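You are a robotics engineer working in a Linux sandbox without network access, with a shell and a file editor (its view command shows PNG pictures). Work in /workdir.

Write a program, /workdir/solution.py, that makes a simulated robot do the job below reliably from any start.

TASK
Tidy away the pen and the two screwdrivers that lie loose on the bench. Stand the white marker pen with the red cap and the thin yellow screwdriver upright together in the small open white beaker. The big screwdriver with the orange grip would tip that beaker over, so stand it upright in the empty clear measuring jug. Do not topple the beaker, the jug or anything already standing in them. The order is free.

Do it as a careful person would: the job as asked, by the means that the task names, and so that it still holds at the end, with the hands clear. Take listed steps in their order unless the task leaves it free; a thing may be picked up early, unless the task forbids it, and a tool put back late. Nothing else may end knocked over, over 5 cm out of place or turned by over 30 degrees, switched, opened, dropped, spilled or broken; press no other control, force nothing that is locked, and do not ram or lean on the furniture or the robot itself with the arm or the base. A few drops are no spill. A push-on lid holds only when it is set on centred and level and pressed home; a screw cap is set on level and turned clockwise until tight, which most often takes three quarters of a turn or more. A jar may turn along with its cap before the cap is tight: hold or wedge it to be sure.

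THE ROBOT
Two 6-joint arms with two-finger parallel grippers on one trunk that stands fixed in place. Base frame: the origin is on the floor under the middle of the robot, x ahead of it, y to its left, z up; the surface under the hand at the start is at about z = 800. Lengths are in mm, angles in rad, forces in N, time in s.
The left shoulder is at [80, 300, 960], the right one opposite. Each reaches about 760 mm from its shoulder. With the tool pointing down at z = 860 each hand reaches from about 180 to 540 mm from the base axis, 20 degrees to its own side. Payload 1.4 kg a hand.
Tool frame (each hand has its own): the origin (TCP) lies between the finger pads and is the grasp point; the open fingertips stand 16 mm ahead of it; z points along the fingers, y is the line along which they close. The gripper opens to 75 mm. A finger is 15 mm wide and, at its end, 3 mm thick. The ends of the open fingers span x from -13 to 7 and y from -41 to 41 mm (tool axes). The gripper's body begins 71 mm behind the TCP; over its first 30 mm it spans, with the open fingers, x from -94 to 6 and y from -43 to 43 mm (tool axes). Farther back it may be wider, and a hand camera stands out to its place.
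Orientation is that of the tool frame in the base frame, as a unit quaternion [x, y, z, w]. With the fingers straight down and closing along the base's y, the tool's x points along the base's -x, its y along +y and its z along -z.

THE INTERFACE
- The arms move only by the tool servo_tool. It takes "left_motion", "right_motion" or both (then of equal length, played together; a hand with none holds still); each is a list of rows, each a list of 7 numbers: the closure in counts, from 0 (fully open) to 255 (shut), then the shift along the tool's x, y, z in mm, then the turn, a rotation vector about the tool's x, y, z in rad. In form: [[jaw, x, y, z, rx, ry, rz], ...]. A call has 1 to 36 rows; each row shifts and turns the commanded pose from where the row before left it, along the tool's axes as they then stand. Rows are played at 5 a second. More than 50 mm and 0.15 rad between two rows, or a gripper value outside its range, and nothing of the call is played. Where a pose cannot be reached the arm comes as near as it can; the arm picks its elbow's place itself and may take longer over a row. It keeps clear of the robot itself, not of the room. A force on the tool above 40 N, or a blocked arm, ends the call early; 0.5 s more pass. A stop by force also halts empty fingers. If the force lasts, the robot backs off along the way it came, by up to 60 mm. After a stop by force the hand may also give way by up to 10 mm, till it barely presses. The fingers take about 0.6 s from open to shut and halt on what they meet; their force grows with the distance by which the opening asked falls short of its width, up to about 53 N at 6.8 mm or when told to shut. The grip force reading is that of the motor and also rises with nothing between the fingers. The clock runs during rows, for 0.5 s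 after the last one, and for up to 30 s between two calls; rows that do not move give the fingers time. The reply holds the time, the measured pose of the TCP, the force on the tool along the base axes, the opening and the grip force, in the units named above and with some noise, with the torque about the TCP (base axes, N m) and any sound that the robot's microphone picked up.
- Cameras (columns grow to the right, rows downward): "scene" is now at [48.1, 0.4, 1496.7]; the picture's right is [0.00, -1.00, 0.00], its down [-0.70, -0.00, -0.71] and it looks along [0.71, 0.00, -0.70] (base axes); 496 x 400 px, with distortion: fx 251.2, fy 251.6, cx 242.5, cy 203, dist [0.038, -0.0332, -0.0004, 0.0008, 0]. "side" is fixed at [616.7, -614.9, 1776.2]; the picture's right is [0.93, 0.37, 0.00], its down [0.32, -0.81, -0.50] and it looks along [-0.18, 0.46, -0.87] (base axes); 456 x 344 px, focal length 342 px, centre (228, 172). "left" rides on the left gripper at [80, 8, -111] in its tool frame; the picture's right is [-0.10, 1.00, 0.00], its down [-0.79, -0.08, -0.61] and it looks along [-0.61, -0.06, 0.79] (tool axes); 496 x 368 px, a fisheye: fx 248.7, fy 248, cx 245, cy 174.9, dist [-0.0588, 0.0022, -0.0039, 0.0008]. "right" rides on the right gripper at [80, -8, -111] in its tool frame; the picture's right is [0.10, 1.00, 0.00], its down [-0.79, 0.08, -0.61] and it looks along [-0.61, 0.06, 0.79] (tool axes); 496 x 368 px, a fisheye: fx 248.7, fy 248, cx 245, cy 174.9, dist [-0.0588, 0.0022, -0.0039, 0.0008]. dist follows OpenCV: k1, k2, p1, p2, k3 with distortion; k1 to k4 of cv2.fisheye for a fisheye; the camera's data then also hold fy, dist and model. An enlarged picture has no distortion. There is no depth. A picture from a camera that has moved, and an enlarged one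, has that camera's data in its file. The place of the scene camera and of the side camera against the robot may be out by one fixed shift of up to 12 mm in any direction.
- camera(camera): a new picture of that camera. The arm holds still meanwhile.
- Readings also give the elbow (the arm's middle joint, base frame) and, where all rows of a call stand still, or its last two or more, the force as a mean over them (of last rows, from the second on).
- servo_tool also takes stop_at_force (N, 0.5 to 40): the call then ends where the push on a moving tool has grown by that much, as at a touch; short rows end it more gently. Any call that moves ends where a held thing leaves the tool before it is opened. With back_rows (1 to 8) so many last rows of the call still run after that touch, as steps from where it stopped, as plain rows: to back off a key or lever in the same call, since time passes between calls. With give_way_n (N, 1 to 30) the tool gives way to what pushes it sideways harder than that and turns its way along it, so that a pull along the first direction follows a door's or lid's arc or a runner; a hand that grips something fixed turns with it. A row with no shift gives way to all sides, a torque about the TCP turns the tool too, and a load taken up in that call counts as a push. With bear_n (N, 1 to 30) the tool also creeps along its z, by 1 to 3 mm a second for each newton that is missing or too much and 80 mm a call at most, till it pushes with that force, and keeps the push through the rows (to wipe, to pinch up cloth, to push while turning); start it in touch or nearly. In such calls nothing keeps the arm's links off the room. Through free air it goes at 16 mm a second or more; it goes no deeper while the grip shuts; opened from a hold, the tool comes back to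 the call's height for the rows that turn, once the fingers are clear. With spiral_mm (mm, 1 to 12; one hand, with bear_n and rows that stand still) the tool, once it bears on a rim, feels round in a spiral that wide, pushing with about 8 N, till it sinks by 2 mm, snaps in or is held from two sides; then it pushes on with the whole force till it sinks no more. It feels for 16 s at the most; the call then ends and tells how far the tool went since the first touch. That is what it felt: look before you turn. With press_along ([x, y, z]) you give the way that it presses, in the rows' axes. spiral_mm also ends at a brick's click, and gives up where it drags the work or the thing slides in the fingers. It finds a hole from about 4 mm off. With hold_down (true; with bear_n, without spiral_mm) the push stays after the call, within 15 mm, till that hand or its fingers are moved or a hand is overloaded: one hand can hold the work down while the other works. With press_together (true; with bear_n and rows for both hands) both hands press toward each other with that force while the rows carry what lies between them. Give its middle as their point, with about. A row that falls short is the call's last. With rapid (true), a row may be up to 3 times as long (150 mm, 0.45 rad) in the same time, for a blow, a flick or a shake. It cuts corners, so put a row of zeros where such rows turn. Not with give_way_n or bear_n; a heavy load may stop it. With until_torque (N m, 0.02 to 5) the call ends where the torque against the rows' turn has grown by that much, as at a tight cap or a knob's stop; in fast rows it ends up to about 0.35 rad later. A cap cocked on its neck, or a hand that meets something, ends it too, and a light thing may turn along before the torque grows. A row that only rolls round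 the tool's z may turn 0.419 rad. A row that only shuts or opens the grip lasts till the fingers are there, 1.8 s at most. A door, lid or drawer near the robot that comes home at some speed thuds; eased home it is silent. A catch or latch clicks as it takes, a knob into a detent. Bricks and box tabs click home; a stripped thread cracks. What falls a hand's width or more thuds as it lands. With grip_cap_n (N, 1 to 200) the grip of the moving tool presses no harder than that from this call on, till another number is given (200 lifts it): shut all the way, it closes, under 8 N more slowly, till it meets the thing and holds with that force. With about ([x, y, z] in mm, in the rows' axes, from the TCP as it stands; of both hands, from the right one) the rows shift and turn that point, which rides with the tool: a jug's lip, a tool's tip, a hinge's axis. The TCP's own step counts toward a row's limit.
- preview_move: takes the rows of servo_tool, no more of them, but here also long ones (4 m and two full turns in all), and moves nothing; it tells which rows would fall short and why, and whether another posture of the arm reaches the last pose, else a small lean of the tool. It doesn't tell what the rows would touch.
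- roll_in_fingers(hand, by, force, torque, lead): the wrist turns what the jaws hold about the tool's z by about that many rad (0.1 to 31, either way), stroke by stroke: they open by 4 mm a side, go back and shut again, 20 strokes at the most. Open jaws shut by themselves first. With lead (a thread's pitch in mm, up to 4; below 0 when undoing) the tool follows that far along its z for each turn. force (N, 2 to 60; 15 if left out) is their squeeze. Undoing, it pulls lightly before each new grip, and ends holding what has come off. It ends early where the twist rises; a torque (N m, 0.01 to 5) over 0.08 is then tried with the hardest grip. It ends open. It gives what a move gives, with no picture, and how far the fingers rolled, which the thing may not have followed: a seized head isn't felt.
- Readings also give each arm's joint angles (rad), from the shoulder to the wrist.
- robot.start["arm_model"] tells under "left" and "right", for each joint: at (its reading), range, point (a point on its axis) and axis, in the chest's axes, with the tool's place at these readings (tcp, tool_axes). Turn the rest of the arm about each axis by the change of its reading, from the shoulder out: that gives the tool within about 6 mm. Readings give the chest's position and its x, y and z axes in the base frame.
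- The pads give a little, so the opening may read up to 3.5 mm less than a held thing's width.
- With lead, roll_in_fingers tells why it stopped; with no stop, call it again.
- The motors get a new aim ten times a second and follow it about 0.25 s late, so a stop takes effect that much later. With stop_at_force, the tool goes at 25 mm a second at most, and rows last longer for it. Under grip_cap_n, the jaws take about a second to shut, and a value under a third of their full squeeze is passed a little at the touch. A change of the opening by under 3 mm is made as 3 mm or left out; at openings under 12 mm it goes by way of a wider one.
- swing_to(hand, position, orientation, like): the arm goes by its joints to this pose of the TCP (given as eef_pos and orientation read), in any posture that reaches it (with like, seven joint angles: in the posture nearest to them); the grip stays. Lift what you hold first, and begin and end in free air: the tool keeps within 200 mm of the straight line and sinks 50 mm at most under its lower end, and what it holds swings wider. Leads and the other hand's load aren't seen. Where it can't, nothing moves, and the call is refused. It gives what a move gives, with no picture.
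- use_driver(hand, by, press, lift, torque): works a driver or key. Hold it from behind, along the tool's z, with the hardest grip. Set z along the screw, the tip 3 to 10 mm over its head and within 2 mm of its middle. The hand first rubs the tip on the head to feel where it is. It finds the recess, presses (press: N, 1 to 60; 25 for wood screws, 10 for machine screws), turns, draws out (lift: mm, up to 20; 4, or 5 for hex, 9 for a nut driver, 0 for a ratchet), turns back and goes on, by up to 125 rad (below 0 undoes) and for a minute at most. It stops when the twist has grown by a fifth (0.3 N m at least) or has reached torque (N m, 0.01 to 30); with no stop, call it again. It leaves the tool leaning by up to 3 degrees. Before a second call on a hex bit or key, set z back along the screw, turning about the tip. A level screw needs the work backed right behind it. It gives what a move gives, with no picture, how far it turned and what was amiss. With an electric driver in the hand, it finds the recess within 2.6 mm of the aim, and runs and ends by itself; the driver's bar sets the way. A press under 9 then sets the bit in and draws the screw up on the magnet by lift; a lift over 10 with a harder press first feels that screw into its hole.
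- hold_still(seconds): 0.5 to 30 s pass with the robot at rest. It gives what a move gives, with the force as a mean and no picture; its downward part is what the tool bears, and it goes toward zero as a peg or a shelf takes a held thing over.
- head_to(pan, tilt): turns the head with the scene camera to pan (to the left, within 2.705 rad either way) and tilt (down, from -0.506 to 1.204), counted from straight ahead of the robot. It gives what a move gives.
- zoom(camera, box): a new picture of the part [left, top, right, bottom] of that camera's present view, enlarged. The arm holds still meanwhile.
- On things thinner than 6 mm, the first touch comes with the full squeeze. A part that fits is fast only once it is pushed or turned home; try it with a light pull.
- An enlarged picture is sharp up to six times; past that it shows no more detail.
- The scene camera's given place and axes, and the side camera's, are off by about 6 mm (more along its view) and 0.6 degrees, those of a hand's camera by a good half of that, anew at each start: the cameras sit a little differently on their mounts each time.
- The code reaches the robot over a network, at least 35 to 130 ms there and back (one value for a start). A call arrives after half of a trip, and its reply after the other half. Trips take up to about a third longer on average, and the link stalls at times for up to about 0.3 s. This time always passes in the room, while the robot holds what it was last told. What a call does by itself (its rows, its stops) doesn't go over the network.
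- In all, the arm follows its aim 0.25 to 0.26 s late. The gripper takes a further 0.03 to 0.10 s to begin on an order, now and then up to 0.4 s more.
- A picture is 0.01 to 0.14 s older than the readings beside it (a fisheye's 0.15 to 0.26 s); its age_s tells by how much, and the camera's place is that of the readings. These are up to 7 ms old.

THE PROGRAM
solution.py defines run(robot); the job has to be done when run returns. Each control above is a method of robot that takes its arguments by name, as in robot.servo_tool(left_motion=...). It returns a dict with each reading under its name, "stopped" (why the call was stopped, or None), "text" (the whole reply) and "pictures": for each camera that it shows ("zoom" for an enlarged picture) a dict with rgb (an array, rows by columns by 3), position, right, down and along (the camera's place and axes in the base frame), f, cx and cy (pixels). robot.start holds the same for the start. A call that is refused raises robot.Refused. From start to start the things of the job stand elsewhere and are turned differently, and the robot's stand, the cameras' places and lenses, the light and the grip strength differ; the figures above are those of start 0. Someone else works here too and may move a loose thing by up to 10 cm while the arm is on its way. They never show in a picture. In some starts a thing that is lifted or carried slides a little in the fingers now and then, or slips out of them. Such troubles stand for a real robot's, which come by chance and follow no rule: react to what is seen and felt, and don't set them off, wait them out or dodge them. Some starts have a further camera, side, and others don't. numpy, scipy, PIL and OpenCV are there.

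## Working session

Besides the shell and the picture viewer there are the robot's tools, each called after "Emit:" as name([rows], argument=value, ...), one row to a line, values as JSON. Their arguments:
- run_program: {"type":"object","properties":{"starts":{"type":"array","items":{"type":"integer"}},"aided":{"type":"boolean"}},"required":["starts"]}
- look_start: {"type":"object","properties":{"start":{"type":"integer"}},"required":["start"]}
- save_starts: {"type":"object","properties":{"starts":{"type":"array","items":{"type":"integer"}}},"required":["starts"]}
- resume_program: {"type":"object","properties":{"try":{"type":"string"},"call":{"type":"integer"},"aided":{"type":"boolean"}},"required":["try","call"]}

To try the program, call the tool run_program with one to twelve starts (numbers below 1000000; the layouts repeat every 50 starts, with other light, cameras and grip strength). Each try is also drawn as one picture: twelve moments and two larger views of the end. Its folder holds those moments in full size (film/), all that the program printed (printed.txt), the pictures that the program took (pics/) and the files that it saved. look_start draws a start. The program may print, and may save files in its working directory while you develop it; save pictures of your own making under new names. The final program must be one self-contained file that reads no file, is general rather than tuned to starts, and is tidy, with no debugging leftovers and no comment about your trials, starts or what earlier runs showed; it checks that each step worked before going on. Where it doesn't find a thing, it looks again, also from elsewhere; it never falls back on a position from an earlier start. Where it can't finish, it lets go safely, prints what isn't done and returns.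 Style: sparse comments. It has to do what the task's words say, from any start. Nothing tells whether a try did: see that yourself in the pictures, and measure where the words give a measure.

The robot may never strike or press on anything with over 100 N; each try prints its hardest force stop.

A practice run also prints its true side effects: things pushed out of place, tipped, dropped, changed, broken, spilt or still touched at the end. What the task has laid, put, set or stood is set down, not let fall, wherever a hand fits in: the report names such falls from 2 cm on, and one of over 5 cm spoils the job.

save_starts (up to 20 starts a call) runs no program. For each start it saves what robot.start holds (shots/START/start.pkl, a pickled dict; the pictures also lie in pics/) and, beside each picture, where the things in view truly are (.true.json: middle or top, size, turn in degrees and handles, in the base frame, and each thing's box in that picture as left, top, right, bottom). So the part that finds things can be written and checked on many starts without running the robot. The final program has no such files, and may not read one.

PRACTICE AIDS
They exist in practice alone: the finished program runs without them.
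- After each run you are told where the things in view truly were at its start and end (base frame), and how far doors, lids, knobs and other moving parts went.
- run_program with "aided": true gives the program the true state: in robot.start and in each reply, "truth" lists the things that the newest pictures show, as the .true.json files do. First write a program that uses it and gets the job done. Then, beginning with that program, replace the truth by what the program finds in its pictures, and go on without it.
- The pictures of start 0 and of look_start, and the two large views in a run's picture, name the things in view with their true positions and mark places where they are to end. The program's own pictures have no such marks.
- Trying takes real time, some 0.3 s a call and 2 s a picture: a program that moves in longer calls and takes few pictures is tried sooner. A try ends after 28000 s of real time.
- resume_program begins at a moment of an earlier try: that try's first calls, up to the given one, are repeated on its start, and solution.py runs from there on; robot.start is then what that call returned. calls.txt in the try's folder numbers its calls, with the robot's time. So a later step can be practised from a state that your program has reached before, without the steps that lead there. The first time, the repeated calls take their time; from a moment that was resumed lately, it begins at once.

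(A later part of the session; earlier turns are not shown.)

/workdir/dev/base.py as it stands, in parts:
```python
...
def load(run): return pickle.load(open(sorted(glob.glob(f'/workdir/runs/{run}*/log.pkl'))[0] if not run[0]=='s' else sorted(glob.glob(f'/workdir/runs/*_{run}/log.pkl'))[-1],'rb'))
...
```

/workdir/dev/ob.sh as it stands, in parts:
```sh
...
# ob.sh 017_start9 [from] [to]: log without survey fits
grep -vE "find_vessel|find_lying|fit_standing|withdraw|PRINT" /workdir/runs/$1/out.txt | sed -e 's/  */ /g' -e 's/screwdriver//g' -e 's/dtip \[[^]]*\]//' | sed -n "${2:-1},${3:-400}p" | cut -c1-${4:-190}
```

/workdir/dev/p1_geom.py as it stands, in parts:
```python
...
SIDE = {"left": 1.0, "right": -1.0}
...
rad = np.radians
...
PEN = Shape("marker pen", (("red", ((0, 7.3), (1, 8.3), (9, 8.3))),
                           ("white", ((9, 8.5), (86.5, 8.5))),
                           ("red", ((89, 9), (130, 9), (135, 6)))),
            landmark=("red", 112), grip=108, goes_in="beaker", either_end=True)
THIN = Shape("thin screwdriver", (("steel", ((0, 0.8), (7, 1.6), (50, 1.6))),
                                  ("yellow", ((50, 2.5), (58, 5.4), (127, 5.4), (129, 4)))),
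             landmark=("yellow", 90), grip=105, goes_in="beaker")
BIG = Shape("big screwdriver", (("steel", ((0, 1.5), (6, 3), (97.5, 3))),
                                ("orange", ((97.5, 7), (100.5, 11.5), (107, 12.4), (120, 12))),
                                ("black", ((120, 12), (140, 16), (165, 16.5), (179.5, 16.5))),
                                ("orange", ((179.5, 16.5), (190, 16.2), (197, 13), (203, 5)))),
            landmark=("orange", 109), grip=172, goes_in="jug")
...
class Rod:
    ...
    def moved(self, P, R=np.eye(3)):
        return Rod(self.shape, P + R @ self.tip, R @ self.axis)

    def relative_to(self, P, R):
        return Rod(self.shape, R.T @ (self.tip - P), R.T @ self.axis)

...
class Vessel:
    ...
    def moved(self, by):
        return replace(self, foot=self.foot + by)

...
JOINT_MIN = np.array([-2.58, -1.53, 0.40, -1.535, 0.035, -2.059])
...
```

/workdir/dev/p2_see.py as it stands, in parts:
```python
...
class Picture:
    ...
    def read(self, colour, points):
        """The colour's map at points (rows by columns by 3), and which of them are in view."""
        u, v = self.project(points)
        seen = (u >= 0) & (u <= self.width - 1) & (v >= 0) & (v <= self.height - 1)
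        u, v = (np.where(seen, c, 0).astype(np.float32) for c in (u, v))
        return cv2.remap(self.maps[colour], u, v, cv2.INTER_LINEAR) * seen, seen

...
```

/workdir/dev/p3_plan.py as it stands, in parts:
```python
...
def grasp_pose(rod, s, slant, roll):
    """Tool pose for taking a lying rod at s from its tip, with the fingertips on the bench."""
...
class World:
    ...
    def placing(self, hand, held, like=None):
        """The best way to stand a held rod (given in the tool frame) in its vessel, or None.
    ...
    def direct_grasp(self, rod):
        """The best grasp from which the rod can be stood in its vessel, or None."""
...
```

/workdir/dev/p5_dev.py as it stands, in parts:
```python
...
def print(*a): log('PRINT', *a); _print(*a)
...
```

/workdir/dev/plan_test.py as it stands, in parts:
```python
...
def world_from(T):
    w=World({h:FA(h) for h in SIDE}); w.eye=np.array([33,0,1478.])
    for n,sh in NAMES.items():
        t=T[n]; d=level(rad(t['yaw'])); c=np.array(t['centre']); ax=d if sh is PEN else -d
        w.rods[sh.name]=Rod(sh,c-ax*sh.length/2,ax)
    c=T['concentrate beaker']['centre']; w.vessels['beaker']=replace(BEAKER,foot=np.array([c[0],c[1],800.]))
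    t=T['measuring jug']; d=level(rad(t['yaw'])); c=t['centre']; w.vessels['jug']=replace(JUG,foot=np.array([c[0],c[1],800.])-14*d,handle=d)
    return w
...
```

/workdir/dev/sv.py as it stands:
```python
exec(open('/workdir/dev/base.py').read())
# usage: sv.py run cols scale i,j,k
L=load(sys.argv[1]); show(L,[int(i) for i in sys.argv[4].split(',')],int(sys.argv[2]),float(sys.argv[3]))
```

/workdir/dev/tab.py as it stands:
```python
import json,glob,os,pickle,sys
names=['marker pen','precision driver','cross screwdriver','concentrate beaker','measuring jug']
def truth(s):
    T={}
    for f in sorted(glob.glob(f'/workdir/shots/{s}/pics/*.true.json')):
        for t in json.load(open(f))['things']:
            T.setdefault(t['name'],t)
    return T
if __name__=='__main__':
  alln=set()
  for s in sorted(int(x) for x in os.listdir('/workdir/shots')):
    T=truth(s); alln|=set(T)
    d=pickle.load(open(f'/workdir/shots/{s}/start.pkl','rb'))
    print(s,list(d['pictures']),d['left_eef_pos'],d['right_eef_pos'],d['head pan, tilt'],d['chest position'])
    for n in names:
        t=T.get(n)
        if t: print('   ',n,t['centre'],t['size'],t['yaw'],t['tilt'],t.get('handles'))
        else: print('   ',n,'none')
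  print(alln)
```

Emit:
resume_program(try="020_start3", call=22)

```text
start 3: the program ran to its end; ended at 43 s after 13 calls; force stops 1, the hardest at 40 N; side effects: none; picture: runs/021_start3/film.png
truly, at the start (base frame, mm): marker pen middle [561.0, 363.0, 809.0], turned -72.0 degrees; concentrate beaker middle [577.0, 124.0, 834.0], turned 73.0 degrees; precision driver middle [453.0, 423.0, 805.0], turned -165.0 degrees; cross screwdriver middle [463.0, -315.0, 815.0], turned 115.0 degrees; measuring jug middle [514.0, -81.0, 872.0], turned -83.0 degrees; meter probe middle [672.0, -288.0, 805.0], turned -90.0 degrees; meter probe middle [702.0, -288.0, 805.0], turned -90.0 degrees; probe lead middle [672.0, -145.0, 815.0]; lithium cell middle [730.0, -380.0, 812.0], turned -90.0 degrees; probe lead middle [743.0, -249.0, 809.0]; lithium cell middle [730.0, -414.0, 812.0], turned -90.0 degrees; cell tray middle [730.0, -415.0, 805.0], turned -90.0 degrees; multimeter dial middle [727.0, -150.0, 839.0], turned to 0.0 degrees (shut 0.0, open 120.0); lithium cell middle [730.0, -448.0, 812.0], turned -90.0 degrees; multimeter middle [739.0, -150.0, 820.0], turned -90.0 degrees; board brush middle [720.0, -515.0, 817.0], turned -10.0 degrees
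truly, at the end (base frame, mm): marker pen middle [580.0, 281.0, 809.0], turned -73.0 degrees; concentrate beaker middle [577.0, 124.0, 834.0], turned 73.0 degrees; precision driver middle [453.0, 423.0, 805.0], turned -165.0 degrees; cross screwdriver middle [463.0, -315.0, 815.0], turned 115.0 degrees; measuring jug middle [514.0, -81.0, 872.0], turned -83.0 degrees; servo motor middle [695.0, 435.0, 813.0], turned -55.0 degrees; vice jaw middle [720.0, 543.0, 826.0], slid to 0.0 (shut 0.0, open 30.0); vice screw middle [720.0, 501.0, 822.0], turned to 0.0 degrees (shut 0.0, open 1800.0); board vice middle [720.0, 570.0, 820.0], turned -90.0 degrees; spacer pot lid middle [825.0, 575.0, 847.0], turned -90.0 degrees; spacer pot middle [825.0, 575.0, 825.0], turned -90.0 degrees; pasted circuit board middle [830.0, 455.0, 805.0], turned -96.0 degrees; soldering iron middle [838.0, 705.0, 839.0], turned -90.0 degrees; left robot wheel middle [803.0, 306.0, 822.0], turned to -0.0 degrees (shut 0.0, open 360.0); screen cloth middle [527.0, 903.0, 801.0], its own corners [[411.0, 1012.0, 801.0], [417.0, 794.0, 802.0], [637.0, 799.0, 801.0], [631.0, 1017.0, 801.0]], 100% lying open; iron rest middle [848.0, 705.0, 824.0], turned -90.0 degrees
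truly, parts that move: multimeter dial turns from 0 (shut) to 120 (open) degrees: 0 at the start, 0 to 0 on the way, 0 at the end; vice screw turns from 0 (shut) to 1800 (open) degrees: 0 at the start, 0 to 0 on the way, 0 at the end; left robot wheel turns from 0 (shut) to 360 (open) degrees: -0 at the start, -0 to -0 on the way, -0 at the end; vice jaw slides from 0 (shut) to 30 (open) mm: 0 at the start, 0 to 0 on the way, 0 at the end
start [617.8, 332.0, 917.8] F [-10.7, 0.9, -3.4] q [0.059, 1.126, 0.0, 0.401, 1.311, 1.721, -1.204] elbow [318.0, 283.9, 1074.0] None []
0.01 [609.8, 337.1, 889.5] F [-5.6, -1.2, -2.4] q [0.051, 1.136, 0.0, 0.485, 1.278, 1.721, -1.194] elbow [319.1, 287.0, 1071.0] None []
0.03 [605.4, 348.9, 895.8] F [-5.7, 0.6, -1.7] q [0.03, 1.121, 0.0, 0.489, 1.292, 1.721, -1.173] elbow [318.1, 292.0, 1074.9] None []
0.06 [597.5, 365.9, 897.8] F [13.3, -0.6, 0.8] q [-0.003, 1.087, 0.0, 0.541, 1.279, 1.719, -1.136] elbow [313.9, 300.9, 1083.0] None []
0.1 [586.7, 389.9, 903.6] F [8.3, -0.1, 1.5] q [-0.052, 1.045, 0.0, 0.595, 1.269, 1.714, -1.087] elbow [308.0, 312.9, 1092.9] None []
0.15 [569.2, 416.7, 912.7] F [13.6, 1.2, 1.2] q [-0.108, 0.997, 0.0, 0.648, 1.279, 1.712, -1.031] elbow [300.0, 325.9, 1103.0] None []
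0.2 [550.3, 440.9, 919.0] F [7.8, 0.7, 0.4] q [-0.164, 0.942, 0.0, 0.719, 1.272, 1.707, -0.965] elbow [290.0, 338.1, 1114.9] None []
0.25 [533.4, 464.2, 927.8] F [13.7, 2.9, 2.1] q [-0.222, 0.902, 0.0, 0.752, 1.279, 1.703, -0.909] elbow [281.9, 350.1, 1123.1] None []
0.3 [511.7, 484.3, 939.0] F [-8.5, -2.3, -2.9] q [-0.278, 0.841, 0.0, 0.815, 1.281, 1.695, -0.843] elbow [268.1, 359.0, 1136.0] None []
0.35 [489.1, 503.4, 942.9] F [-8.1, -3.6, -3.2] q [-0.337, 0.794, 0.0, 0.88, 1.278, 1.689, -0.782] elbow [256.1, 369.0, 1145.1] None []
0.4 [468.6, 519.9, 950.0] F [11.0, 3.8, 2.8] q [-0.389, 0.747, 0.0, 0.927, 1.278, 1.686, -0.724] elbow [243.9, 376.1, 1154.1] None []
```

```bash
cd /workdir/runs/021_start3; tail -16 calls.txt; ls pics | tail; python - <<'E'
from PIL import Image
import glob
a=Image.open(sorted(glob.glob('pics/*_scene.png'))[-1]); b=Image.open(sorted(glob.glob('pics/*_side.png'))[-1])
m=Image.new('RGB',(a.width+b.width,400)); m.paste(a,(0,0)); m.paste(b,(a.width,0)); m=m.resize((int(m.width*1.4),560)); m.save('/workdir/dev/m1.png')
E
```

```text
20 27.3 s servo_tool
21 27.4 s camera
22 29.4 s servo_tool
23 31.2 s head_to
24 31.3 s camera
25 31.3 s camera
26 32.7 s servo_tool
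27 33.8 s servo_tool
28 35.0 s servo_tool
29 36.1 s servo_tool
30 37.5 s servo_tool
31 38.6 s servo_tool
32 39.9 s servo_tool
33 41.1 s servo_tool
34 42.3 s servo_tool
35 43.4 s servo_tool
029_scene.json
029_scene.png
030_side.json
030_side.png
```

View /workdir/dev/m1.png

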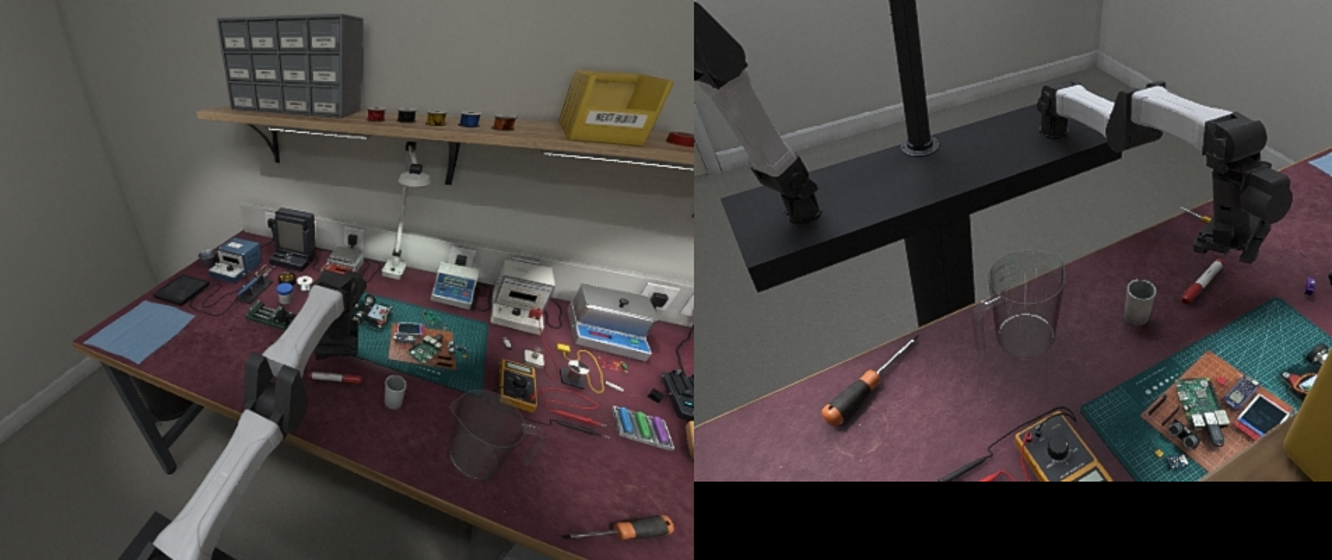

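```bash
cd /workdir/dev; for s in 23 10; do echo == $s; grep -vE "find_vessel|find_lying|fit_standing|aim_camera|check_vessel" ../runs/020_start$s/out.txt | sed -e 's/  */ /g' -e 's/screwdriver//g' | grep -B14 -A8 -m1 "SETBACK" | cut -c1-200; cat ../runs/020_start$s/printed.txt; done; grep -l STOP ../runs/0{18,19,20}*/out.txt; cat ../runs/0{18,19,20}*/printed.txt | sort | uniq -c
```

```text
== 23
[ 66.0 #43] see_in_hand marker pen q 0.61 d [ 0.7 1.2 -0. ] ang 0.6 err [4.1 4.8 1. ] #15
[ 74.5 #52] descend height -0.7 off [ 0.4 0.1 -0.7] lag [ -3.1 1.2 -14.5] (0.0s)
[ 77.4 #54] set_opening 48 -> width 47.5 (0.0s)
[ 77.4 #54] lay (0.2s)
[ 84.7 #56] withdraw left parked True (0.1s)
[ 84.7 #63] survey left ['marker pen', 'thin ', 'big '] shift [0. 0. 0.] (4.7s)
[ 84.7 #63] choose_grasp marker pen left turned=False slant 26 cost 0.17 later 0.98 lay None (1.6s)
[ 102.5 #68] come_over marker pen q 0.86 d [ 5.4 -4.5 0.2] ang 0.2 err [-2.1 -2.3 0.2] #25
[ 105.8 #72] come_over marker pen q 0.89 d [-0. 0.6 -0.2] ang 0.3 err [-2.2 -1.7 0.1] #26
[ 107.3 #75] come_over (3.2s)
[ 114.2 #82] descend height 0.9 off [ 0.2 -0.1 0.9] lag [ -2.6 2.3 -11.5] (0.0s)
[ 115.0 #84] pick marker pen q 0.94 d [ 0.2 -0.2 -2.5] ang 0.3 err [-2.1 -2. -1.5] #29
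[ 116.9 #85] set_opening 0 -> width 19.1 (0.0s)
[ 119.1 #87] STOP stopped in row 1 (left hand): the held thing left the tool; the commanded pose is now the measured one
[ 119.1 #87] pick SETBACK the left arm was held up: stopped in row 1 (left hand): the held thing left the tool; the commanded pose is now the measured one
[ 120.8 #88] set_opening 10 -> width 10.1 (0.0s)
[ 132.3 #91] withdraw left parked True (0.1s)
[ 132.3 #91] PRINT Setback: the left arm was held up: stopped in row 1 (left hand): the held thing left the tool; the commanded pose is now the measured one.
[ 132.3 #98] survey left ['marker pen', 'thin ', 'big '] shift [0. 0. 0.] (4.1s)
[ 132.3 #98] choose_grasp marker pen left turned=False slant 26 cost 0.20 later 0.98 lay None (1.8s)
[ 149.6 #103] come_over marker pen q 0.90 d [ 6.4 -4.1 -0.5] ang 0.5 err [-1.2 -2.2 0.5] #39
[ 152.8 #107] come_over marker pen q 0.91 d [-0.7 0. 0.5] ang 0.0 err [-1.8 -2.2 1. ] #40
[ 154.2 #110] come_over (3.1s)
Setback: the left arm was held up: stopped in row 1 (left hand): the held thing left the tool; the commanded pose is now the measured one.
Setback: the right arm was held up: out of reach.
Done: the pen and the thin screwdriver stand in the beaker, the big screwdriver in the jug.
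== 10
[ 152.6 #141] pick thin  q 0.97 d [-1. 0.4 -2.7] ang 0.0 err [ 11. -15.3 3.9] #61
[ 154.5 #142] set_opening 0 -> width 10.7 (0.0s)
[ 157.1 #145] see_in_hand thin  q 0.83 d [ 0.7 -0.1 0.1] ang 0.5 err [ 10.5 -15.5 3.7] #62
[ 157.1 #145] pick pinch 104.4 at [ 0. 0.7 16.5] axis [-0.9, 0.01, -0.43] w 10.7 (0.3s)
[ 175.9 #155] see_in_hand thin  q 0.51 d [-0.4 0.3 1.7] ang 1.0 err [10.4 -9.8 2.2] #65
[ 175.9 #158] locate thin  q 0.81 d [ 8.8 -3.4 4.3] ang 13.0 relerr [ 0.3 -0.3 2. ] tip [ -8. -10.3 104.7] ax [-0.01, 0.26] views 2 #68
[ 178.5 #159] bring_over_vessel pinch 102.6 droop -0.3 cost 4.54 spot [12.1 7. 3. ] axis [-0.18, 0.1, 0.98] way [-0.06, -0.11, 1.0] z [-0.18, -0.85, -0.49] shift [-1. -1.1 0. ] (2.3s)
[ 178.5 #162] locate thin  q 0.74 d [-3.1 2.2 -3.4] ang 3.3 relerr [ 1.7 -0.8 2.8] tip [ 7.2 1.1 89.1] ax [-0.23, 0.08] views 2 #73
[ 184.7 #172] locate thin  q 0.71 d [ 3. -0.8 1. ] ang 3.1 relerr [6.2 1.1 3. ] tip [13.8 0.2 85.7] ax [-0.24, 0.08] views 2 #76
[ 187.2 #177] locate thin  q 0.75 d [-1.5 -0.8 1.5] ang 2.1 relerr [2.6 0.4 1.7] tip [ 2.5 -4.2 87.4] ax [-0.15, 0.12] views 2 #79
[ 193.2 #187] locate thin  q 0.64 d [-1.8 0.4 -0.2] ang 2.3 relerr [ 0.2 -0.1 2.1] tip [ 0.2 -4.1 83.9] ax [-0.14, 0.14] views 2 #82
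[ 195.6 #192] locate thin  q 0.70 d [ 3.4 1.9 -1.7] ang 2.8 relerr [ 4.6 -0.1 2.5] tip [13. 1.9 84.8] ax [-0.22, 0.08] views 2 #85
[ 201.8 #202] locate thin  q 0.81 d [-2.2 -0.6 0.8] ang 2.0 relerr [1.4 0. 1.8] tip [ 4.4 -3. 90.6] ax [-0.17, 0.09] views 2 #88
[ 206.1 #207] steer 83 views 0 droop 1.7 (1.9s)
[ 206.1 #207] lower_in SETBACK the thin  doesn't come to rest over the beaker
[ 215.3 #216] see_in_hand thin  q 0.58 d [ 0.5 -0.2 -0.6] ang 1.0 err [ 9.8 -5.4 -4. ] #92
[ 215.3 #219] locate thin  q 0.93 d [ 1.2 -3.8 7.3] ang 11.7 relerr [ 0.6 -0.1 0.9] tip [ -8.4 34.1 104.4] ax [0.19, 0.29] views 2 #95
[ 219.3 #222] see_in_hand thin  q 0.53 d [-0.2 0.1 -0.3] ang 0.2 err [13.7 -9.6 3.2] #98
[ 219.3 #225] locate thin  q 0.94 d [-3.2 2.7 -4.3] ang 11.3 relerr [0.6 0.3 1.5] tip [ 4.8 44.5 83. ] ax [0.03, -0.02] views 2 #101
[ 221.6 #226] bring_over_vessel pinch 103.6 droop 1.0 cost 5.22 spot [ 7. 12.1 3. ] axis [-0.0, -0.0, 1.0] way [0.02, -0.19, 1.0] z [-0.1, -0.84, -0.53] shift [ 3.2 -2.2 0. ] (3.1s)
[ 221.6 #229] locate thin  q 0.90 d [-0.1 1.4 -2.1] ang 1.1 relerr [1.3 0.2 1.8] tip [ 4.3 0.2 85.3] ax [0.02, -0.03] views 2 #106
[ 223.8 #234] locate thin  q 0.90 d [-0.7 -0.6 -1. ] ang 0.5 relerr [ 0.6 -0.5 2.2] tip [ 6.9 -4.4 84.7] ax [-0.0, -0.0] views 2 #109
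[ 223.8 #234] steer 83 views 2 droop 4.1 (0.6s)
Setback: the fingers met something beside the big screwdriver.
Done: the pen and the thin screwdriver stand in the beaker, the big screwdriver in the jug.
../runs/019_start22/out.txt
../runs/020_start23/out.txt
../runs/020_start3/out.txt
../runs/020_start74/out.txt
     25 Done: the pen and the thin screwdriver stand in the beaker, the big screwdriver in the jug.
      1 Not done: the marker pen is not seen standing in the beaker.
      1 Not done: the thin screwdriver is not seen standing in the beaker.
      2 Setback: the big screwdriver is not seen well at the jug.
      1 Setback: the fingers met something beside the big screwdriver.
      1 Setback: the fingers missed the marker pen.
      1 Setback: the left arm was held up: stopped in row 1 (left hand): the held thing left the tool; the commanded pose is now the measured one.
      1 Setback: the left arm was held up: stopped in row 6 (left hand): the held thing left the tool; the commanded pose is now the measured one.
      2 Setback: the marker pen is not between the fingers.
      5 Setback: the marker pen is not where it was.
      1 Setback: the right arm was held up: out of reach.
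      1 Setback: the right arm was held up: stopped in row 6 (right hand): the held thing left the tool; the commanded pose is now the measured one.
      1 Setback: the thin screwdriver is not seen well at the beaker.
      5 Setback: the thin screwdriver is not where it was.
      4 Setback: the thin screwdriver met something on its way into the beaker.
```

```bash
cd /workdir/dev; f(){ grep -vE "find_vessel|find_lying|fit_standing|aim_camera|check_vessel" ../runs/$1/out.txt | sed -e 's/  */ /g' -e 's/screwdriver//g' | grep -B$3 -A$4 -m1 "$2" | cut -c1-200; }; echo == 23; f 020_start23 "out of reach" 9 12; echo == 10; f 020_start10 "met something beside" 7 10; echo; grep -h -E "not seen well" ../runs/0{18,19,20}*/out.txt | grep PRINT; grep -l "not seen well" ../runs/0{18,19,20}*/printed.txt; grep -c SETBACK ../runs/020*/out.txt
```

```text
== 23
[ 369.1 #307] locate thin  q 0.52 d [-2.4 -0.4 4.5] ang 0.0 relerr [-0.4 0.9 3.4] tip [-13.2 6.5 8.1] ax [0.17, 0.1] views 2 #124
[ 369.1 #307] lower_in (1.2s)
[ 371.3 #308] set_opening 32 -> width 31.7 (0.0s)
[ 371.3 #308] stand (2.9s)
[ 379.9 #310] withdraw left parked True (0.0s)
[ 388.9 #312] withdraw right parked True (0.1s)
[ 388.9 #319] survey left ['big '] shift [0. 0. 0.] (3.4s)
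[ 388.9 #319] choose_grasp big  right turned=False slant -10 cost 0.12 later 0.64 lay [ 492.7 -487.3 818.6] (5.0s)
[ 408.3 #328] come_over big  q 0.86 d [ 6. -1.4 6.4] ang 2.2 err [-3.3 -9.4 7.9] #134
[ 415.9 #335] come_over SETBACK the right arm was held up: out of reach
[ 421.0 #337] withdraw right parked True (0.1s)
[ 421.0 #337] PRINT Setback: the right arm was held up: out of reach.
[ 421.0 #344] survey left ['big '] shift [0. 0. 0.] (3.1s)
[ 421.0 #344] choose_grasp big  right turned=False slant -10 cost 0.12 later 0.64 lay [ 492.7 -487.5 818.6] (3.8s)
[ 434.5 #348] come_over big  q 0.86 d [ 8.4 -1.2 6.6] ang 2.7 err [-1. -9.5 8.1] #144
[ 434.5 #348] choose_grasp big  right turned=False slant -20 cost 0.24 later 0.74 lay [ 501.5 -450.5 817.1] (3.0s)
[ 442.9 #354] come_over big  q 0.88 d [-4.2 -0.1 1.7] ang 0.9 err [-4.9 -9.4 9.8] #145
[ 444.5 #357] come_over (8.1s)
[ 452.1 #365] descend height 1.7 off [ 1.4 -0.8 1.7] lag [ 8.7 -8.4 -7.2] (0.0s)
[ 453.0 #367] pick big  q 0.75 d [-5. 4.5 -0.6] ang 0.2 err [-10. -5. 11.] #148
[ 454.8 #368] set_opening 0 -> width 33.5 (0.0s)
[ 457.4 #371] see_in_hand big  q 0.66 d [-2.2 -2.7 0.1] ang 3.6 err [-7.9 -5. 11.9] #149
== 10
[ 256.8 #260] withdraw right parked True (0.0s)
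[ 256.8 #267] survey left ['big '] shift [0. 0. 0.] (3.3s)
[ 256.8 #267] choose_grasp big  right turned=True slant 0 cost 0.00 later 0.64 lay [ 474.6 -438.9 816. ] (3.5s)
[ 269.6 #271] come_over big  q 0.84 d [ 2. 13.7 -12.6] ang 1.6 err [ 1.4 0.3 -11.1] #128
[ 272.9 #275] come_over big  q 0.86 d [ 2.4 -2.6 -4.1] ang 0.0 err [ 3.8 -2.3 -15.2] #129
[ 274.6 #278] come_over (5.7s)
[ 279.4 #283] descend height 17.3 off [ 2.8 -0. 17.3] lag [ -4.8 0.1 -22.1] (0.0s)
[ 279.4 #283] pick SETBACK the fingers met something beside the big 
[ 286.4 #285] withdraw right parked True (0.0s)
[ 286.4 #285] PRINT Setback: the fingers met something beside the big .
[ 286.4 #292] survey left ['big '] shift [0. 0. 0.] (3.5s)
[ 286.4 #292] choose_grasp big  right turned=True slant -20 cost 0.52 later 0.64 lay [ 474.6 -439.1 817.1] (3.9s)
[ 299.5 #296] come_over big  q 0.81 d [ 5.3 7.6 -16.9] ang 1.5 err [ 4.7 -5.8 -15.4] #141
[ 302.8 #300] come_over big  q 0.77 d [ 1.2 -0.2 -0.1] ang 0.8 err [ 5.8 -6.1 -15.5] #142
[ 304.7 #303] come_over (6.3s)
[ 309.4 #308] descend height 13.1 off [ 0.6 -1. 13.1] lag [ -2.5 2. -21.8] (0.0s)
[ 310.1 #310] pick big  q 0.57 d [ -1.2 -0.8 -10.7] ang 0.8 err [ 4.8 -6.8 -13.1] #145
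[ 311.9 #311] set_opening 0 -> width 30.1 (0.0s)

[ 460.1 #449] PRINT Setback: the big screwdriver is not seen well at the jug.
[ 585.4 #590] PRINT Setback: the big screwdriver is not seen well at the jug.
[1206.9 #1153] PRINT Setback: the thin screwdriver is not seen well at the beaker.
../runs/018_start16/printed.txt
../runs/019_start24/printed.txt
../runs/020_start10/out.txt:2
../runs/020_start12/out.txt:0
../runs/020_start14/out.txt:1
../runs/020_start15/out.txt:1
../runs/020_start18/out.txt:1
../runs/020_start23/out.txt:2
../runs/020_start24/out.txt:0
../runs/020_start28/out.txt:0
../runs/020_start3/out.txt:1
../runs/020_start74/out.txt:2
```

```bash
cd /workdir/dev; grep -vE "find_vessel|find_lying|fit_standing|aim_camera|check_vessel" ../runs/020_start10/out.txt | sed -e 's/  */ /g' -e 's/screwdriver//g' | grep -A22 "310.1 #310" | cut -c1-200; python sv.py 020_start10 2 1.3 129,142,145,146; python - <<'E'
import pickle,numpy as np
np.set_printoptions(precision=2,suppress=True)
L=pickle.load(open('../runs/020_start10/log.pkl','rb'))
for i in (129,142,145,146): print(i,L[i]['arms']['right'][0], L[i]['arms']['right'][1][:,2], L[i]['truth']['cross screwdriver']['centre'])
E
```

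```text
[ 310.1 #310] pick big  q 0.57 d [ -1.2 -0.8 -10.7] ang 0.8 err [ 4.8 -6.8 -13.1] #145
[ 311.9 #311] set_opening 0 -> width 30.1 (0.0s)
[ 314.6 #314] see_in_hand big  q 0.46 d [ 1.6 -3.7 -0.1] ang 4.4 err [ 7.4 -8.2 -12.8] #146
[ 314.6 #314] pick pinch 58.9 at [ 0. -1.5 12.1] axis [-0.93, 0.08, 0.36] w 30.1 (0.3s)
[ 324.3 #318] see_in_hand big  q 0.34 d [-1.9 -3.1 0.1] ang 5.5 err [ 6.3 12.3 -4.7] #147
[ 332.1 #327] descend height -1.1 off [ 3.1 -0.3 -1.1] lag [-12.5 -0.8 -15.8] (0.0s)
[ 334.4 #329] set_opening 63 -> width 62.2 (0.0s)
[ 334.4 #329] lay (0.2s)
[ 344.3 #331] withdraw right parked True (0.1s)
[ 344.3 #338] survey left ['big '] shift [0. 0. 0.] (2.1s)
[ 344.3 #338] choose_grasp big  right turned=False slant 19 cost 0.00 later 0.37 lay None (0.4s)
[ 352.0 #342] come_over big  q 0.78 d [-2.4 19.3 -5. ] ang 1.4 err [-2.9 6. -3.5] #157
[ 355.5 #347] come_over big  q 0.86 d [ 0.3 1. -1.7] ang 0.3 err [-2.5 6.9 -5.2] #158
[ 356.8 #350] come_over (1.5s)
[ 363.1 #357] descend height 9.6 off [ 1.2 -0.4 9.6] lag [ -2.1 2.6 -15.7] (0.0s)
[ 363.9 #359] pick big  q 0.88 d [ 0.7 -2.5 -9.6] ang 0.0 err [-1.8 4.5 -5.2] #161
[ 365.6 #360] set_opening 0 -> width 32.9 (0.0s)
[ 368.3 #363] see_in_hand big  q 0.82 d [-0.4 2.3 0. ] ang 8.2 err [-2. 5.6 -5.1] #162
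[ 368.3 #363] pick pinch 168.6 at [ 0. -1.6 10.7] axis [-0.94, -0.14, -0.31] w 32.9 (0.2s)
[ 393.8 #376] see_in_hand big  q 0.69 d [-0.5 1.3 -0.5] ang 2.0 err [11.7 -4.9 -8.6] #166
[ 393.8 #379] locate big  q 0.40 d [-23.5 14.4 24.7] ang 6.2 relerr [-4.3 5.4 11. ] tip [-57.9 6.5 190.2] ax [0.12, -0.02] views 2 #169
[ 396.0 #380] bring_over_vessel pinch 169.0 droop -20.7 cost 0.50 spot [ 4.9 0. 11. ] axis [0.2, 0.0, 0.98] way [-0.04, 0.0, 1.0] z [0.78, 0.19, -0.59] shift [20.1 6.4 0. ] (1.3s)
[ 396.0 #383] locate big  q 0.46 d [-10.1 4. 3. ] ang 4.8 relerr [-9.6 7.6 12.3] tip [ -4.8 -2. 167.7] ax [0.14, 0.03] views 2 #172
129 [ 474.8 -386.9  853.4] [ 0.  0. -1.] [506.0, -425.0, 815.0]
142 [ 478.9 -391.4  849.8] [ 0.23 -0.26 -0.94] [506.0, -425.0, 815.0]
145 [ 479.6 -393.8  813.2] [ 0.23 -0.27 -0.93] [506.0, -425.0, 815.0]
146 [ 470.7 -394.9  846.5] [ 0.2  -0.26 -0.95] [499.0, -425.0, 846.0]
```

View /workdir/dev/m1.png

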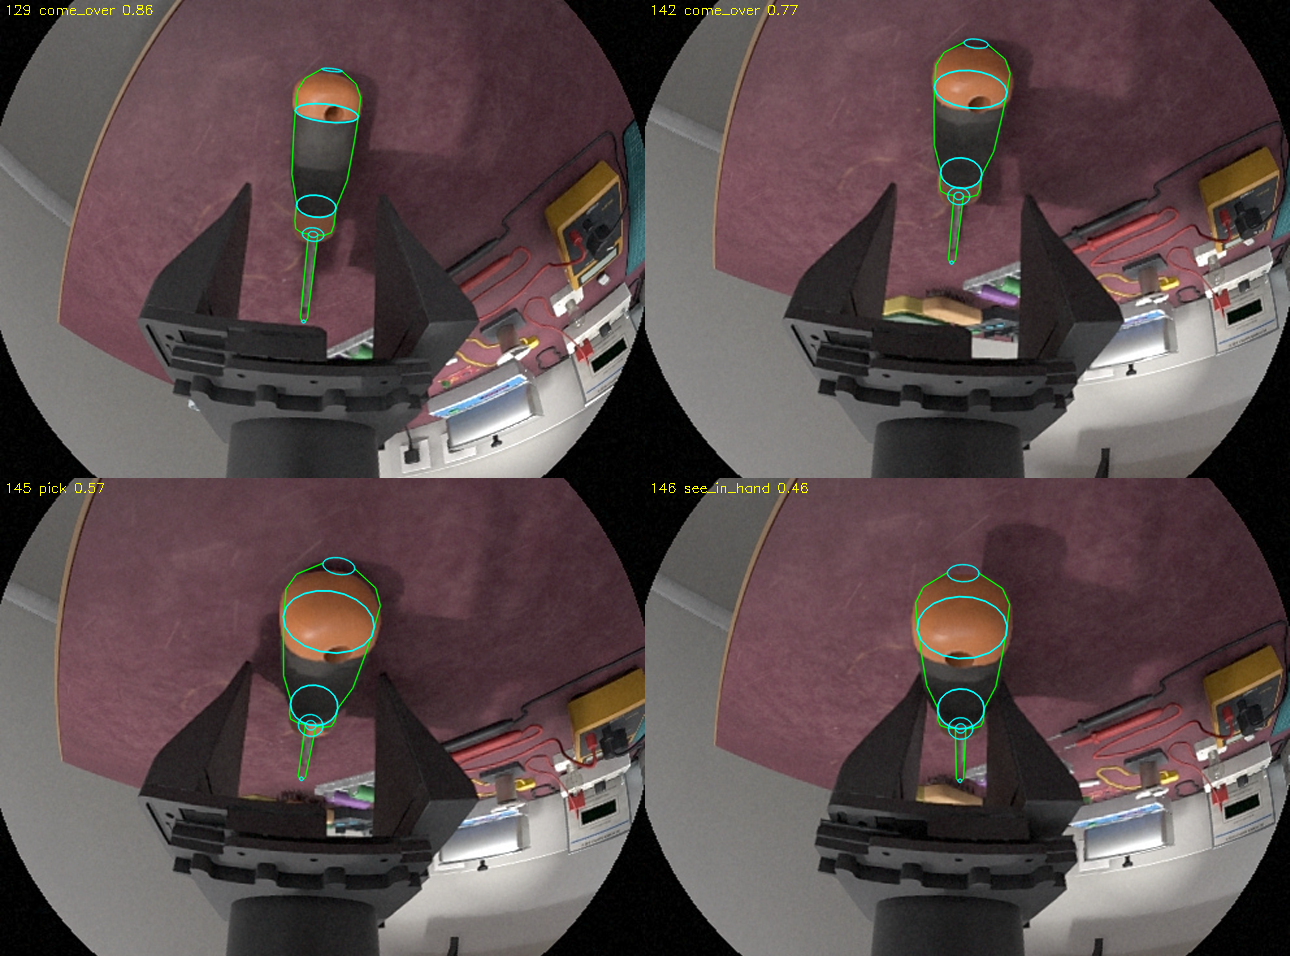

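```bash
cd /workdir/dev; cat plan_test.py; cat base.py | head -60; ls ../shots | tr '\n' ' '; cat ed.py
```

```text
import sys,time,pickle; sys.path.insert(0,'/workdir/dev')
from tab import truth
exec(open('/workdir/dev/p1_geom.py').read()); exec(open('/workdir/dev/p3_plan.py').read())
NAMES={'marker pen':PEN,'precision driver':THIN,'cross screwdriver':BIG}
class FA:
    def __init__(s,h): s.hand=h; s.b=arm_balls(h,PARKED,75)
    def balls(s): return s.b
def world_from(T):
    w=World({h:FA(h) for h in SIDE}); w.eye=np.array([33,0,1478.])
    for n,sh in NAMES.items():
        t=T[n]; d=level(rad(t['yaw'])); c=np.array(t['centre']); ax=d if sh is PEN else -d
        w.rods[sh.name]=Rod(sh,c-ax*sh.length/2,ax)
    c=T['concentrate beaker']['centre']; w.vessels['beaker']=replace(BEAKER,foot=np.array([c[0],c[1],800.]))
    t=T['measuring jug']; d=level(rad(t['yaw'])); c=t['centre']; w.vessels['jug']=replace(JUG,foot=np.array([c[0],c[1],800.])-14*d,handle=d)
    return w
if __name__=='__main__':
  for s in range(30):
    w=world_from(truth(s)); out=f'{s:2d}'; t0=time.time()
    for sh in (PEN,THIN,BIG):
        g=w.direct_grasp(w.rods[sh.name])
        if g:
            p=w.placing(g.hand,g.held)
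            out+=f' | {g.hand[0]} a={np.degrees(g.slant):2.0f} c={g.cost:4.1f}/{p.cost:4.1f} az={np.degrees(np.arctan2(p.R[1,2],p.R[0,2])):4.0f} lean={np.degrees(np.arccos(p.rod.axis[2])):2.0f}@{np.degrees(np.arctan2(p.rod.axis[1],p.rod.axis[0])):4.0f}'
            w.rods[sh.name]=p.rod
        else:
            out+=' | '+'none'.ljust(40); del w.rods[sh.name]
    print(out,round(time.time()-t0,1),flush=True)
import sys,time,pickle,glob; sys.path.insert(0,'/workdir/dev')
from tab import truth
for f in ('p1_geom','p2_see','p3_plan'): exec(compile(open(f'/workdir/dev/{f}.py').read(),f,'exec'))
NAMES={'marker pen':PEN,'precision driver':THIN,'cross screwdriver':BIG}
np.set_printoptions(precision=1,suppress=True,linewidth=170)
def true_rod(t):
    sh=NAMES[t['name']]; y,e=rad(t['yaw']),rad(t['tilt']); d=level(y)*np.cos(e)
    d=d+np.sin(e)*UP*(1 if sh is PEN else -1); ax=d if sh is PEN else -d
    return Rod(sh,np.array(t['centre'])-ax*sh.length/2,ax)
def true_vessel(t):
    c=t['centre']; f=np.array([c[0],c[1],800.]); d=level(rad(t['yaw']))
    return replace(BEAKER,foot=f) if 'beaker' in t['name'] else replace(JUG,foot=f-14*d,handle=d)
def draw(pic,things,scale=1.0,gamma=0.8):
    im=cv2.resize((255*(pic.data['rgb'][...,::-1]/255.)**gamma).astype(np.uint8),None,fx=scale,fy=scale,interpolation=cv2.INTER_CUBIC)
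    def line(P,col=(0,255,0)):
        u,v=pic.project(np.array(P)); 
        cv2.polylines(im,[np.rint(((np.c_[u,v].clip(-3e3,3e3)+.5)*scale-.5)*8).astype(np.int32)],False,col,1,cv2.LINE_AA,3)
    for t in things:
        if isinstance(t,Rod):
            n=unit(np.cross(t.axis,t.tip-pic.eye)); m=np.cross(n,t.axis); o=t.shape.outline
            for sg in(-1,1): line(t.at(o[:,0])+sg*o[:,1:]*n)
            a=np.linspace(0,6.3,20)[:,None]
            for c,pts in t.shape.sections:
                for s,r in (pts[0],pts[-1]): line(t.at(s)+r*(np.cos(a)*n+np.sin(a)*m),(255,255,0))
        else:
            c=level(np.linspace(0,6.3,40)); line(t.foot+t.foot_radius*c); line(t.rim+t.rim_radius*c)
            if t.handle is not None: line([t.foot+r*t.handle+h*UP for r,h in((60,130),(93,130),(93,35))])
    return im
def sheet(ims,cols,out='/workdir/dev/m1.png'):
    h=max(i.shape[0] for i in ims); w=max(i.shape[1] for i in ims); M=np.zeros(((len(ims)+cols-1)//cols*h,cols*w,3),np.uint8)
    for k,i in enumerate(ims): M[k//cols*h:k//cols*h+i.shape[0],k%cols*w:k%cols*w+i.shape[1]]=i
    cv2.imwrite(out,M)
SH={s.name:s for s in SHAPES}
def unpic(d):
    d=dict(d); d['rgb']=cv2.imdecode(d['rgb'],1); return Picture(d)
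def unrod(t): return Rod(SH[t[0]].reversed() if t[1] else SH[t[0]],t[2],t[3])
def unves(t): return replace(BEAKER if t[0]=='beaker' else JUG,foot=t[1],handle=t[2])
class FakeArm:
    def __init__(s,h): s.hand=h; s.q=PARKED; s.width=75
    def balls(s): return arm_balls(s.hand,s.q,s.width)
def world_from(e):
    w=World({h:FakeArm(h) for h in SIDE}); pics=[unpic(p) for p in e['pics']]
    for t in e['things']:
        if len(t)==4: w.rods[t[0]]=unrod(t)
        else: w.vessels[t[0]]=unves(t)
    w.bench=BenchMap(pics,[*w.rods.values(),*w.vessels.values()]); w.eye=pics[0].eye; return w
def load(run): return pickle.load(open(sorted(glob.glob(f'/workdir/runs/{run}*/log.pkl'))[0] if not run[0]=='s' else sorted(glob.glob(f'/workdir/runs/*_{run}/log.pkl'))[-1],'rb'))
def show(L,idx,cols=4,scale=0.8,out='/workdir/dev/m1.png'):
    ims=[]
    for i in idx:
        e=L[i]
        if e['tag']=='map': ims+=[draw(unpic(p),[unrod(t) if len(t)==4 else unves(t) for t in e['things']],scale) for p in e['pics']]; continue
        im=draw(unpic(e['pic']),[unrod(e['fit']) if 'fit' in e else unves(e['vessel'])],scale)
        cv2.putText(im,f"{i} {e['tag']} {e['q']:.2f}",(4,14),0,0.45,(0,255,255),1); ims.append(im)
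        ims+=[draw(unpic(p),[unrod(e['fit'])],scale) for p in e.get('more',[])]
    sheet(ims,cols,out)
0 1 10 11 12 13 14 15 16 17 18 19 2 20 21 22 23 24 25 26 27 28 29 3 4 5 6 7 8 9 def sub(f, a, b):
    s=open(f).read(); assert s.count(a)==1, (f,a,s.count(a)); open(f,'w').write(s.replace(a,b))
def cut(f, a, b, new):
    s=open(f).read(); i=s.index(a); j=s.index(b,i+1) if b else len(s); open(f,'w').write(s[:i]+new+s[j:])
```

```bash
cd /workdir/dev; cat > t26.py <<'E'
import sys
sys.argv=[sys.argv[0]]+sys.argv[1:]
src=open('plan_test.py').read().split("if __name__")[0]
exec(src)
from multiprocessing import Pool
def one(a):
    s,lim=a
    JOINT_MIN[2]=lim
    w=world_from(truth(s)); out=[]
    for sh in (PEN,THIN,BIG):
        g=w.direct_grasp(w.rods[sh.name])
        if g:
            p=w.placing(g.hand,g.held); out.append(f'{g.hand[0]}{g.cost:4.1f}/{p.cost:4.1f}'); w.rods[sh.name]=p.rod.moved(w.vessels[sh.goes_in].foot)
        else:
            out.append('   none   ')
            r=w.rods[sh.name]
            best=min((p for h in SIDE for sl in (5,19) if (p:=w.placing(h,r.relative_to(*grasp_pose(r,sh.grip,rad(sl),0))))),key=lambda p:p.cost,default=None)
            if best: w.rods[sh.name]=best.rod.moved(w.vessels[sh.goes_in].foot); out[-1]=f' turn/{best.cost:4.1f}'
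            else: del w.rods[sh.name]
    return ' '.join(out)
with Pool(8) as P:
    A=P.map(one,[(s,0.4) for s in range(30)]); B=P.map(one,[(s,0.5) for s in range(30)])
for s,(a,b) in enumerate(zip(A,B)): print(f'{s:2d}',a,' || ',b)
E
nproc; OMP_NUM_THREADS=1 python t26.py
```

```text
2
 0 l 0.2/ 0.9  turn/ 3.1 r 0.1/ 0.3  ||  l 0.2/ 0.9  turn/ 3.3 r 0.1/ 0.3
 1 l 0.1/ 0.9 l 0.0/ 3.1  turn/ 0.3  ||  l 0.1/ 0.9 l 0.0/ 3.1  turn/ 0.3
 2 l 0.7/ 1.0  turn/ 3.6  turn/ 0.3  ||  l 0.7/ 1.0  turn/ 3.6  turn/ 0.3
 3 l 0.5/ 0.8  turn/ 3.0 r 0.1/ 0.6  ||  l 0.5/ 0.8  turn/ 3.0 r 0.1/ 0.6
 4 l 1.0/ 1.5  turn/ 4.0  turn/ 0.3  ||  l 1.0/ 1.5  turn/ 4.0  turn/ 0.3
 5 l 0.0/ 0.7 r 0.0/ 8.9  turn/ 0.9  ||  l 0.0/ 0.7 r 0.0/ 8.9  turn/ 0.9
 6 l 0.2/ 1.1  turn/ 3.4 r 0.1/ 0.9  ||  l 0.2/ 1.1  turn/ 3.4 r 0.1/ 0.9
 7 l 0.0/ 1.0  turn/ 3.4  turn/ 0.3  ||  l 0.0/ 1.0  turn/ 3.4  turn/ 0.3
 8 l 1.1/ 0.9  turn/ 3.4  turn/ 0.3  ||  l 1.1/ 0.9  turn/ 3.4  turn/ 0.4
 9 l 0.3/ 0.8 l 0.0/ 4.7  turn/ 0.4  ||  l 0.3/ 0.8 l 0.0/ 4.7  turn/ 0.4
10 l 0.1/ 1.0 l 0.0/ 3.4  turn/ 0.4  ||  l 0.1/ 1.0 l 0.0/ 3.4  turn/ 0.4
11 l 0.1/ 0.4 l 0.0/ 3.0  turn/ 0.2  ||  l 0.5/ 0.4 l 0.0/ 3.0  turn/ 0.2
12 l 0.5/ 0.9  turn/ 3.6 r 0.0/ 0.0  ||  l 0.5/ 0.9  turn/ 3.6 r 0.0/ 0.2
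13 l 0.0/ 0.8 l 0.0/ 3.2 r 0.2/ 0.4  ||  l 0.0/ 0.8 l 0.0/ 3.2 r 0.2/ 0.4
14 l 0.0/ 0.9 l 0.8/ 4.4 r 0.1/ 0.5  ||  l 0.0/ 0.9 l 0.8/ 4.4 r 0.1/ 0.7
15 l 0.8/ 0.9 l 0.7/ 4.5  turn/ 0.3  ||  l 0.8/ 0.9 l 0.7/ 4.5  turn/ 0.3
16 l 0.0/ 0.4 l 3.8/ 3.0 r 0.2/ 0.5  ||  l 0.0/ 0.5 l 3.8/ 3.0 r 0.2/ 0.5
17 l 1.6/ 0.9 l 0.2/ 3.3 r 0.0/ 0.3  ||  l 1.6/ 0.9 l 0.2/ 3.3 r 0.0/ 0.3
18 l 0.3/ 1.6 l 1.0/ 4.5 r 0.0/ 1.1  ||  l 0.3/ 1.6 l 1.0/ 4.5 r 0.0/ 1.1
19  turn/ 0.9  turn/ 3.4  turn/ 0.3  ||   turn/ 0.9  turn/ 3.4  turn/ 0.3
20 l 0.0/ 0.9 l 0.0/ 3.4 r 0.1/ 0.4  ||  l 0.0/ 0.9 l 0.0/ 3.4 r 0.1/ 0.4
21 l 0.0/ 0.9  turn/ 3.6  turn/ 0.3  ||  l 0.0/ 0.9  turn/ 3.6  turn/ 0.3
22 l 2.3/ 1.1 l 0.0/ 3.0  turn/ 0.4  ||  l 2.9/ 1.1 l 0.0/ 3.0  turn/ 0.4
23 l 4.4/ 1.0  turn/ 3.6  turn/ 0.3  ||   turn/ 1.0  turn/ 3.4  turn/ 0.3
24 r 0.4/ 3.2 l 0.0/ 3.9 r 0.0/ 1.0  ||  r 0.4/ 3.2 l 0.0/ 3.9 r 0.0/ 1.0
25 l 0.2/ 0.7  turn/ 3.3  turn/ 0.4  ||  l 0.1/ 0.8  turn/ 3.3  turn/ 0.4
26 l 0.0/ 0.8  turn/ 3.6 r 0.1/ 0.9  ||  l 0.0/ 0.8  turn/ 3.6 r 0.1/ 0.9
27 l 0.5/ 0.9  turn/ 3.3 r 0.5/ 0.7  ||  l 0.5/ 1.1  turn/ 3.7 r 0.5/ 0.7
28  turn/ 0.8 l 0.0/ 3.3 r 0.3/ 0.7  ||   turn/ 0.8 l 0.0/ 3.3 r 0.3/ 0.7
29 l 0.0/ 0.9 l 0.0/ 3.8 r 0.3/ 0.4  ||  l 0.0/ 0.9 l 0.0/ 3.8 r 0.3/ 0.4
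```

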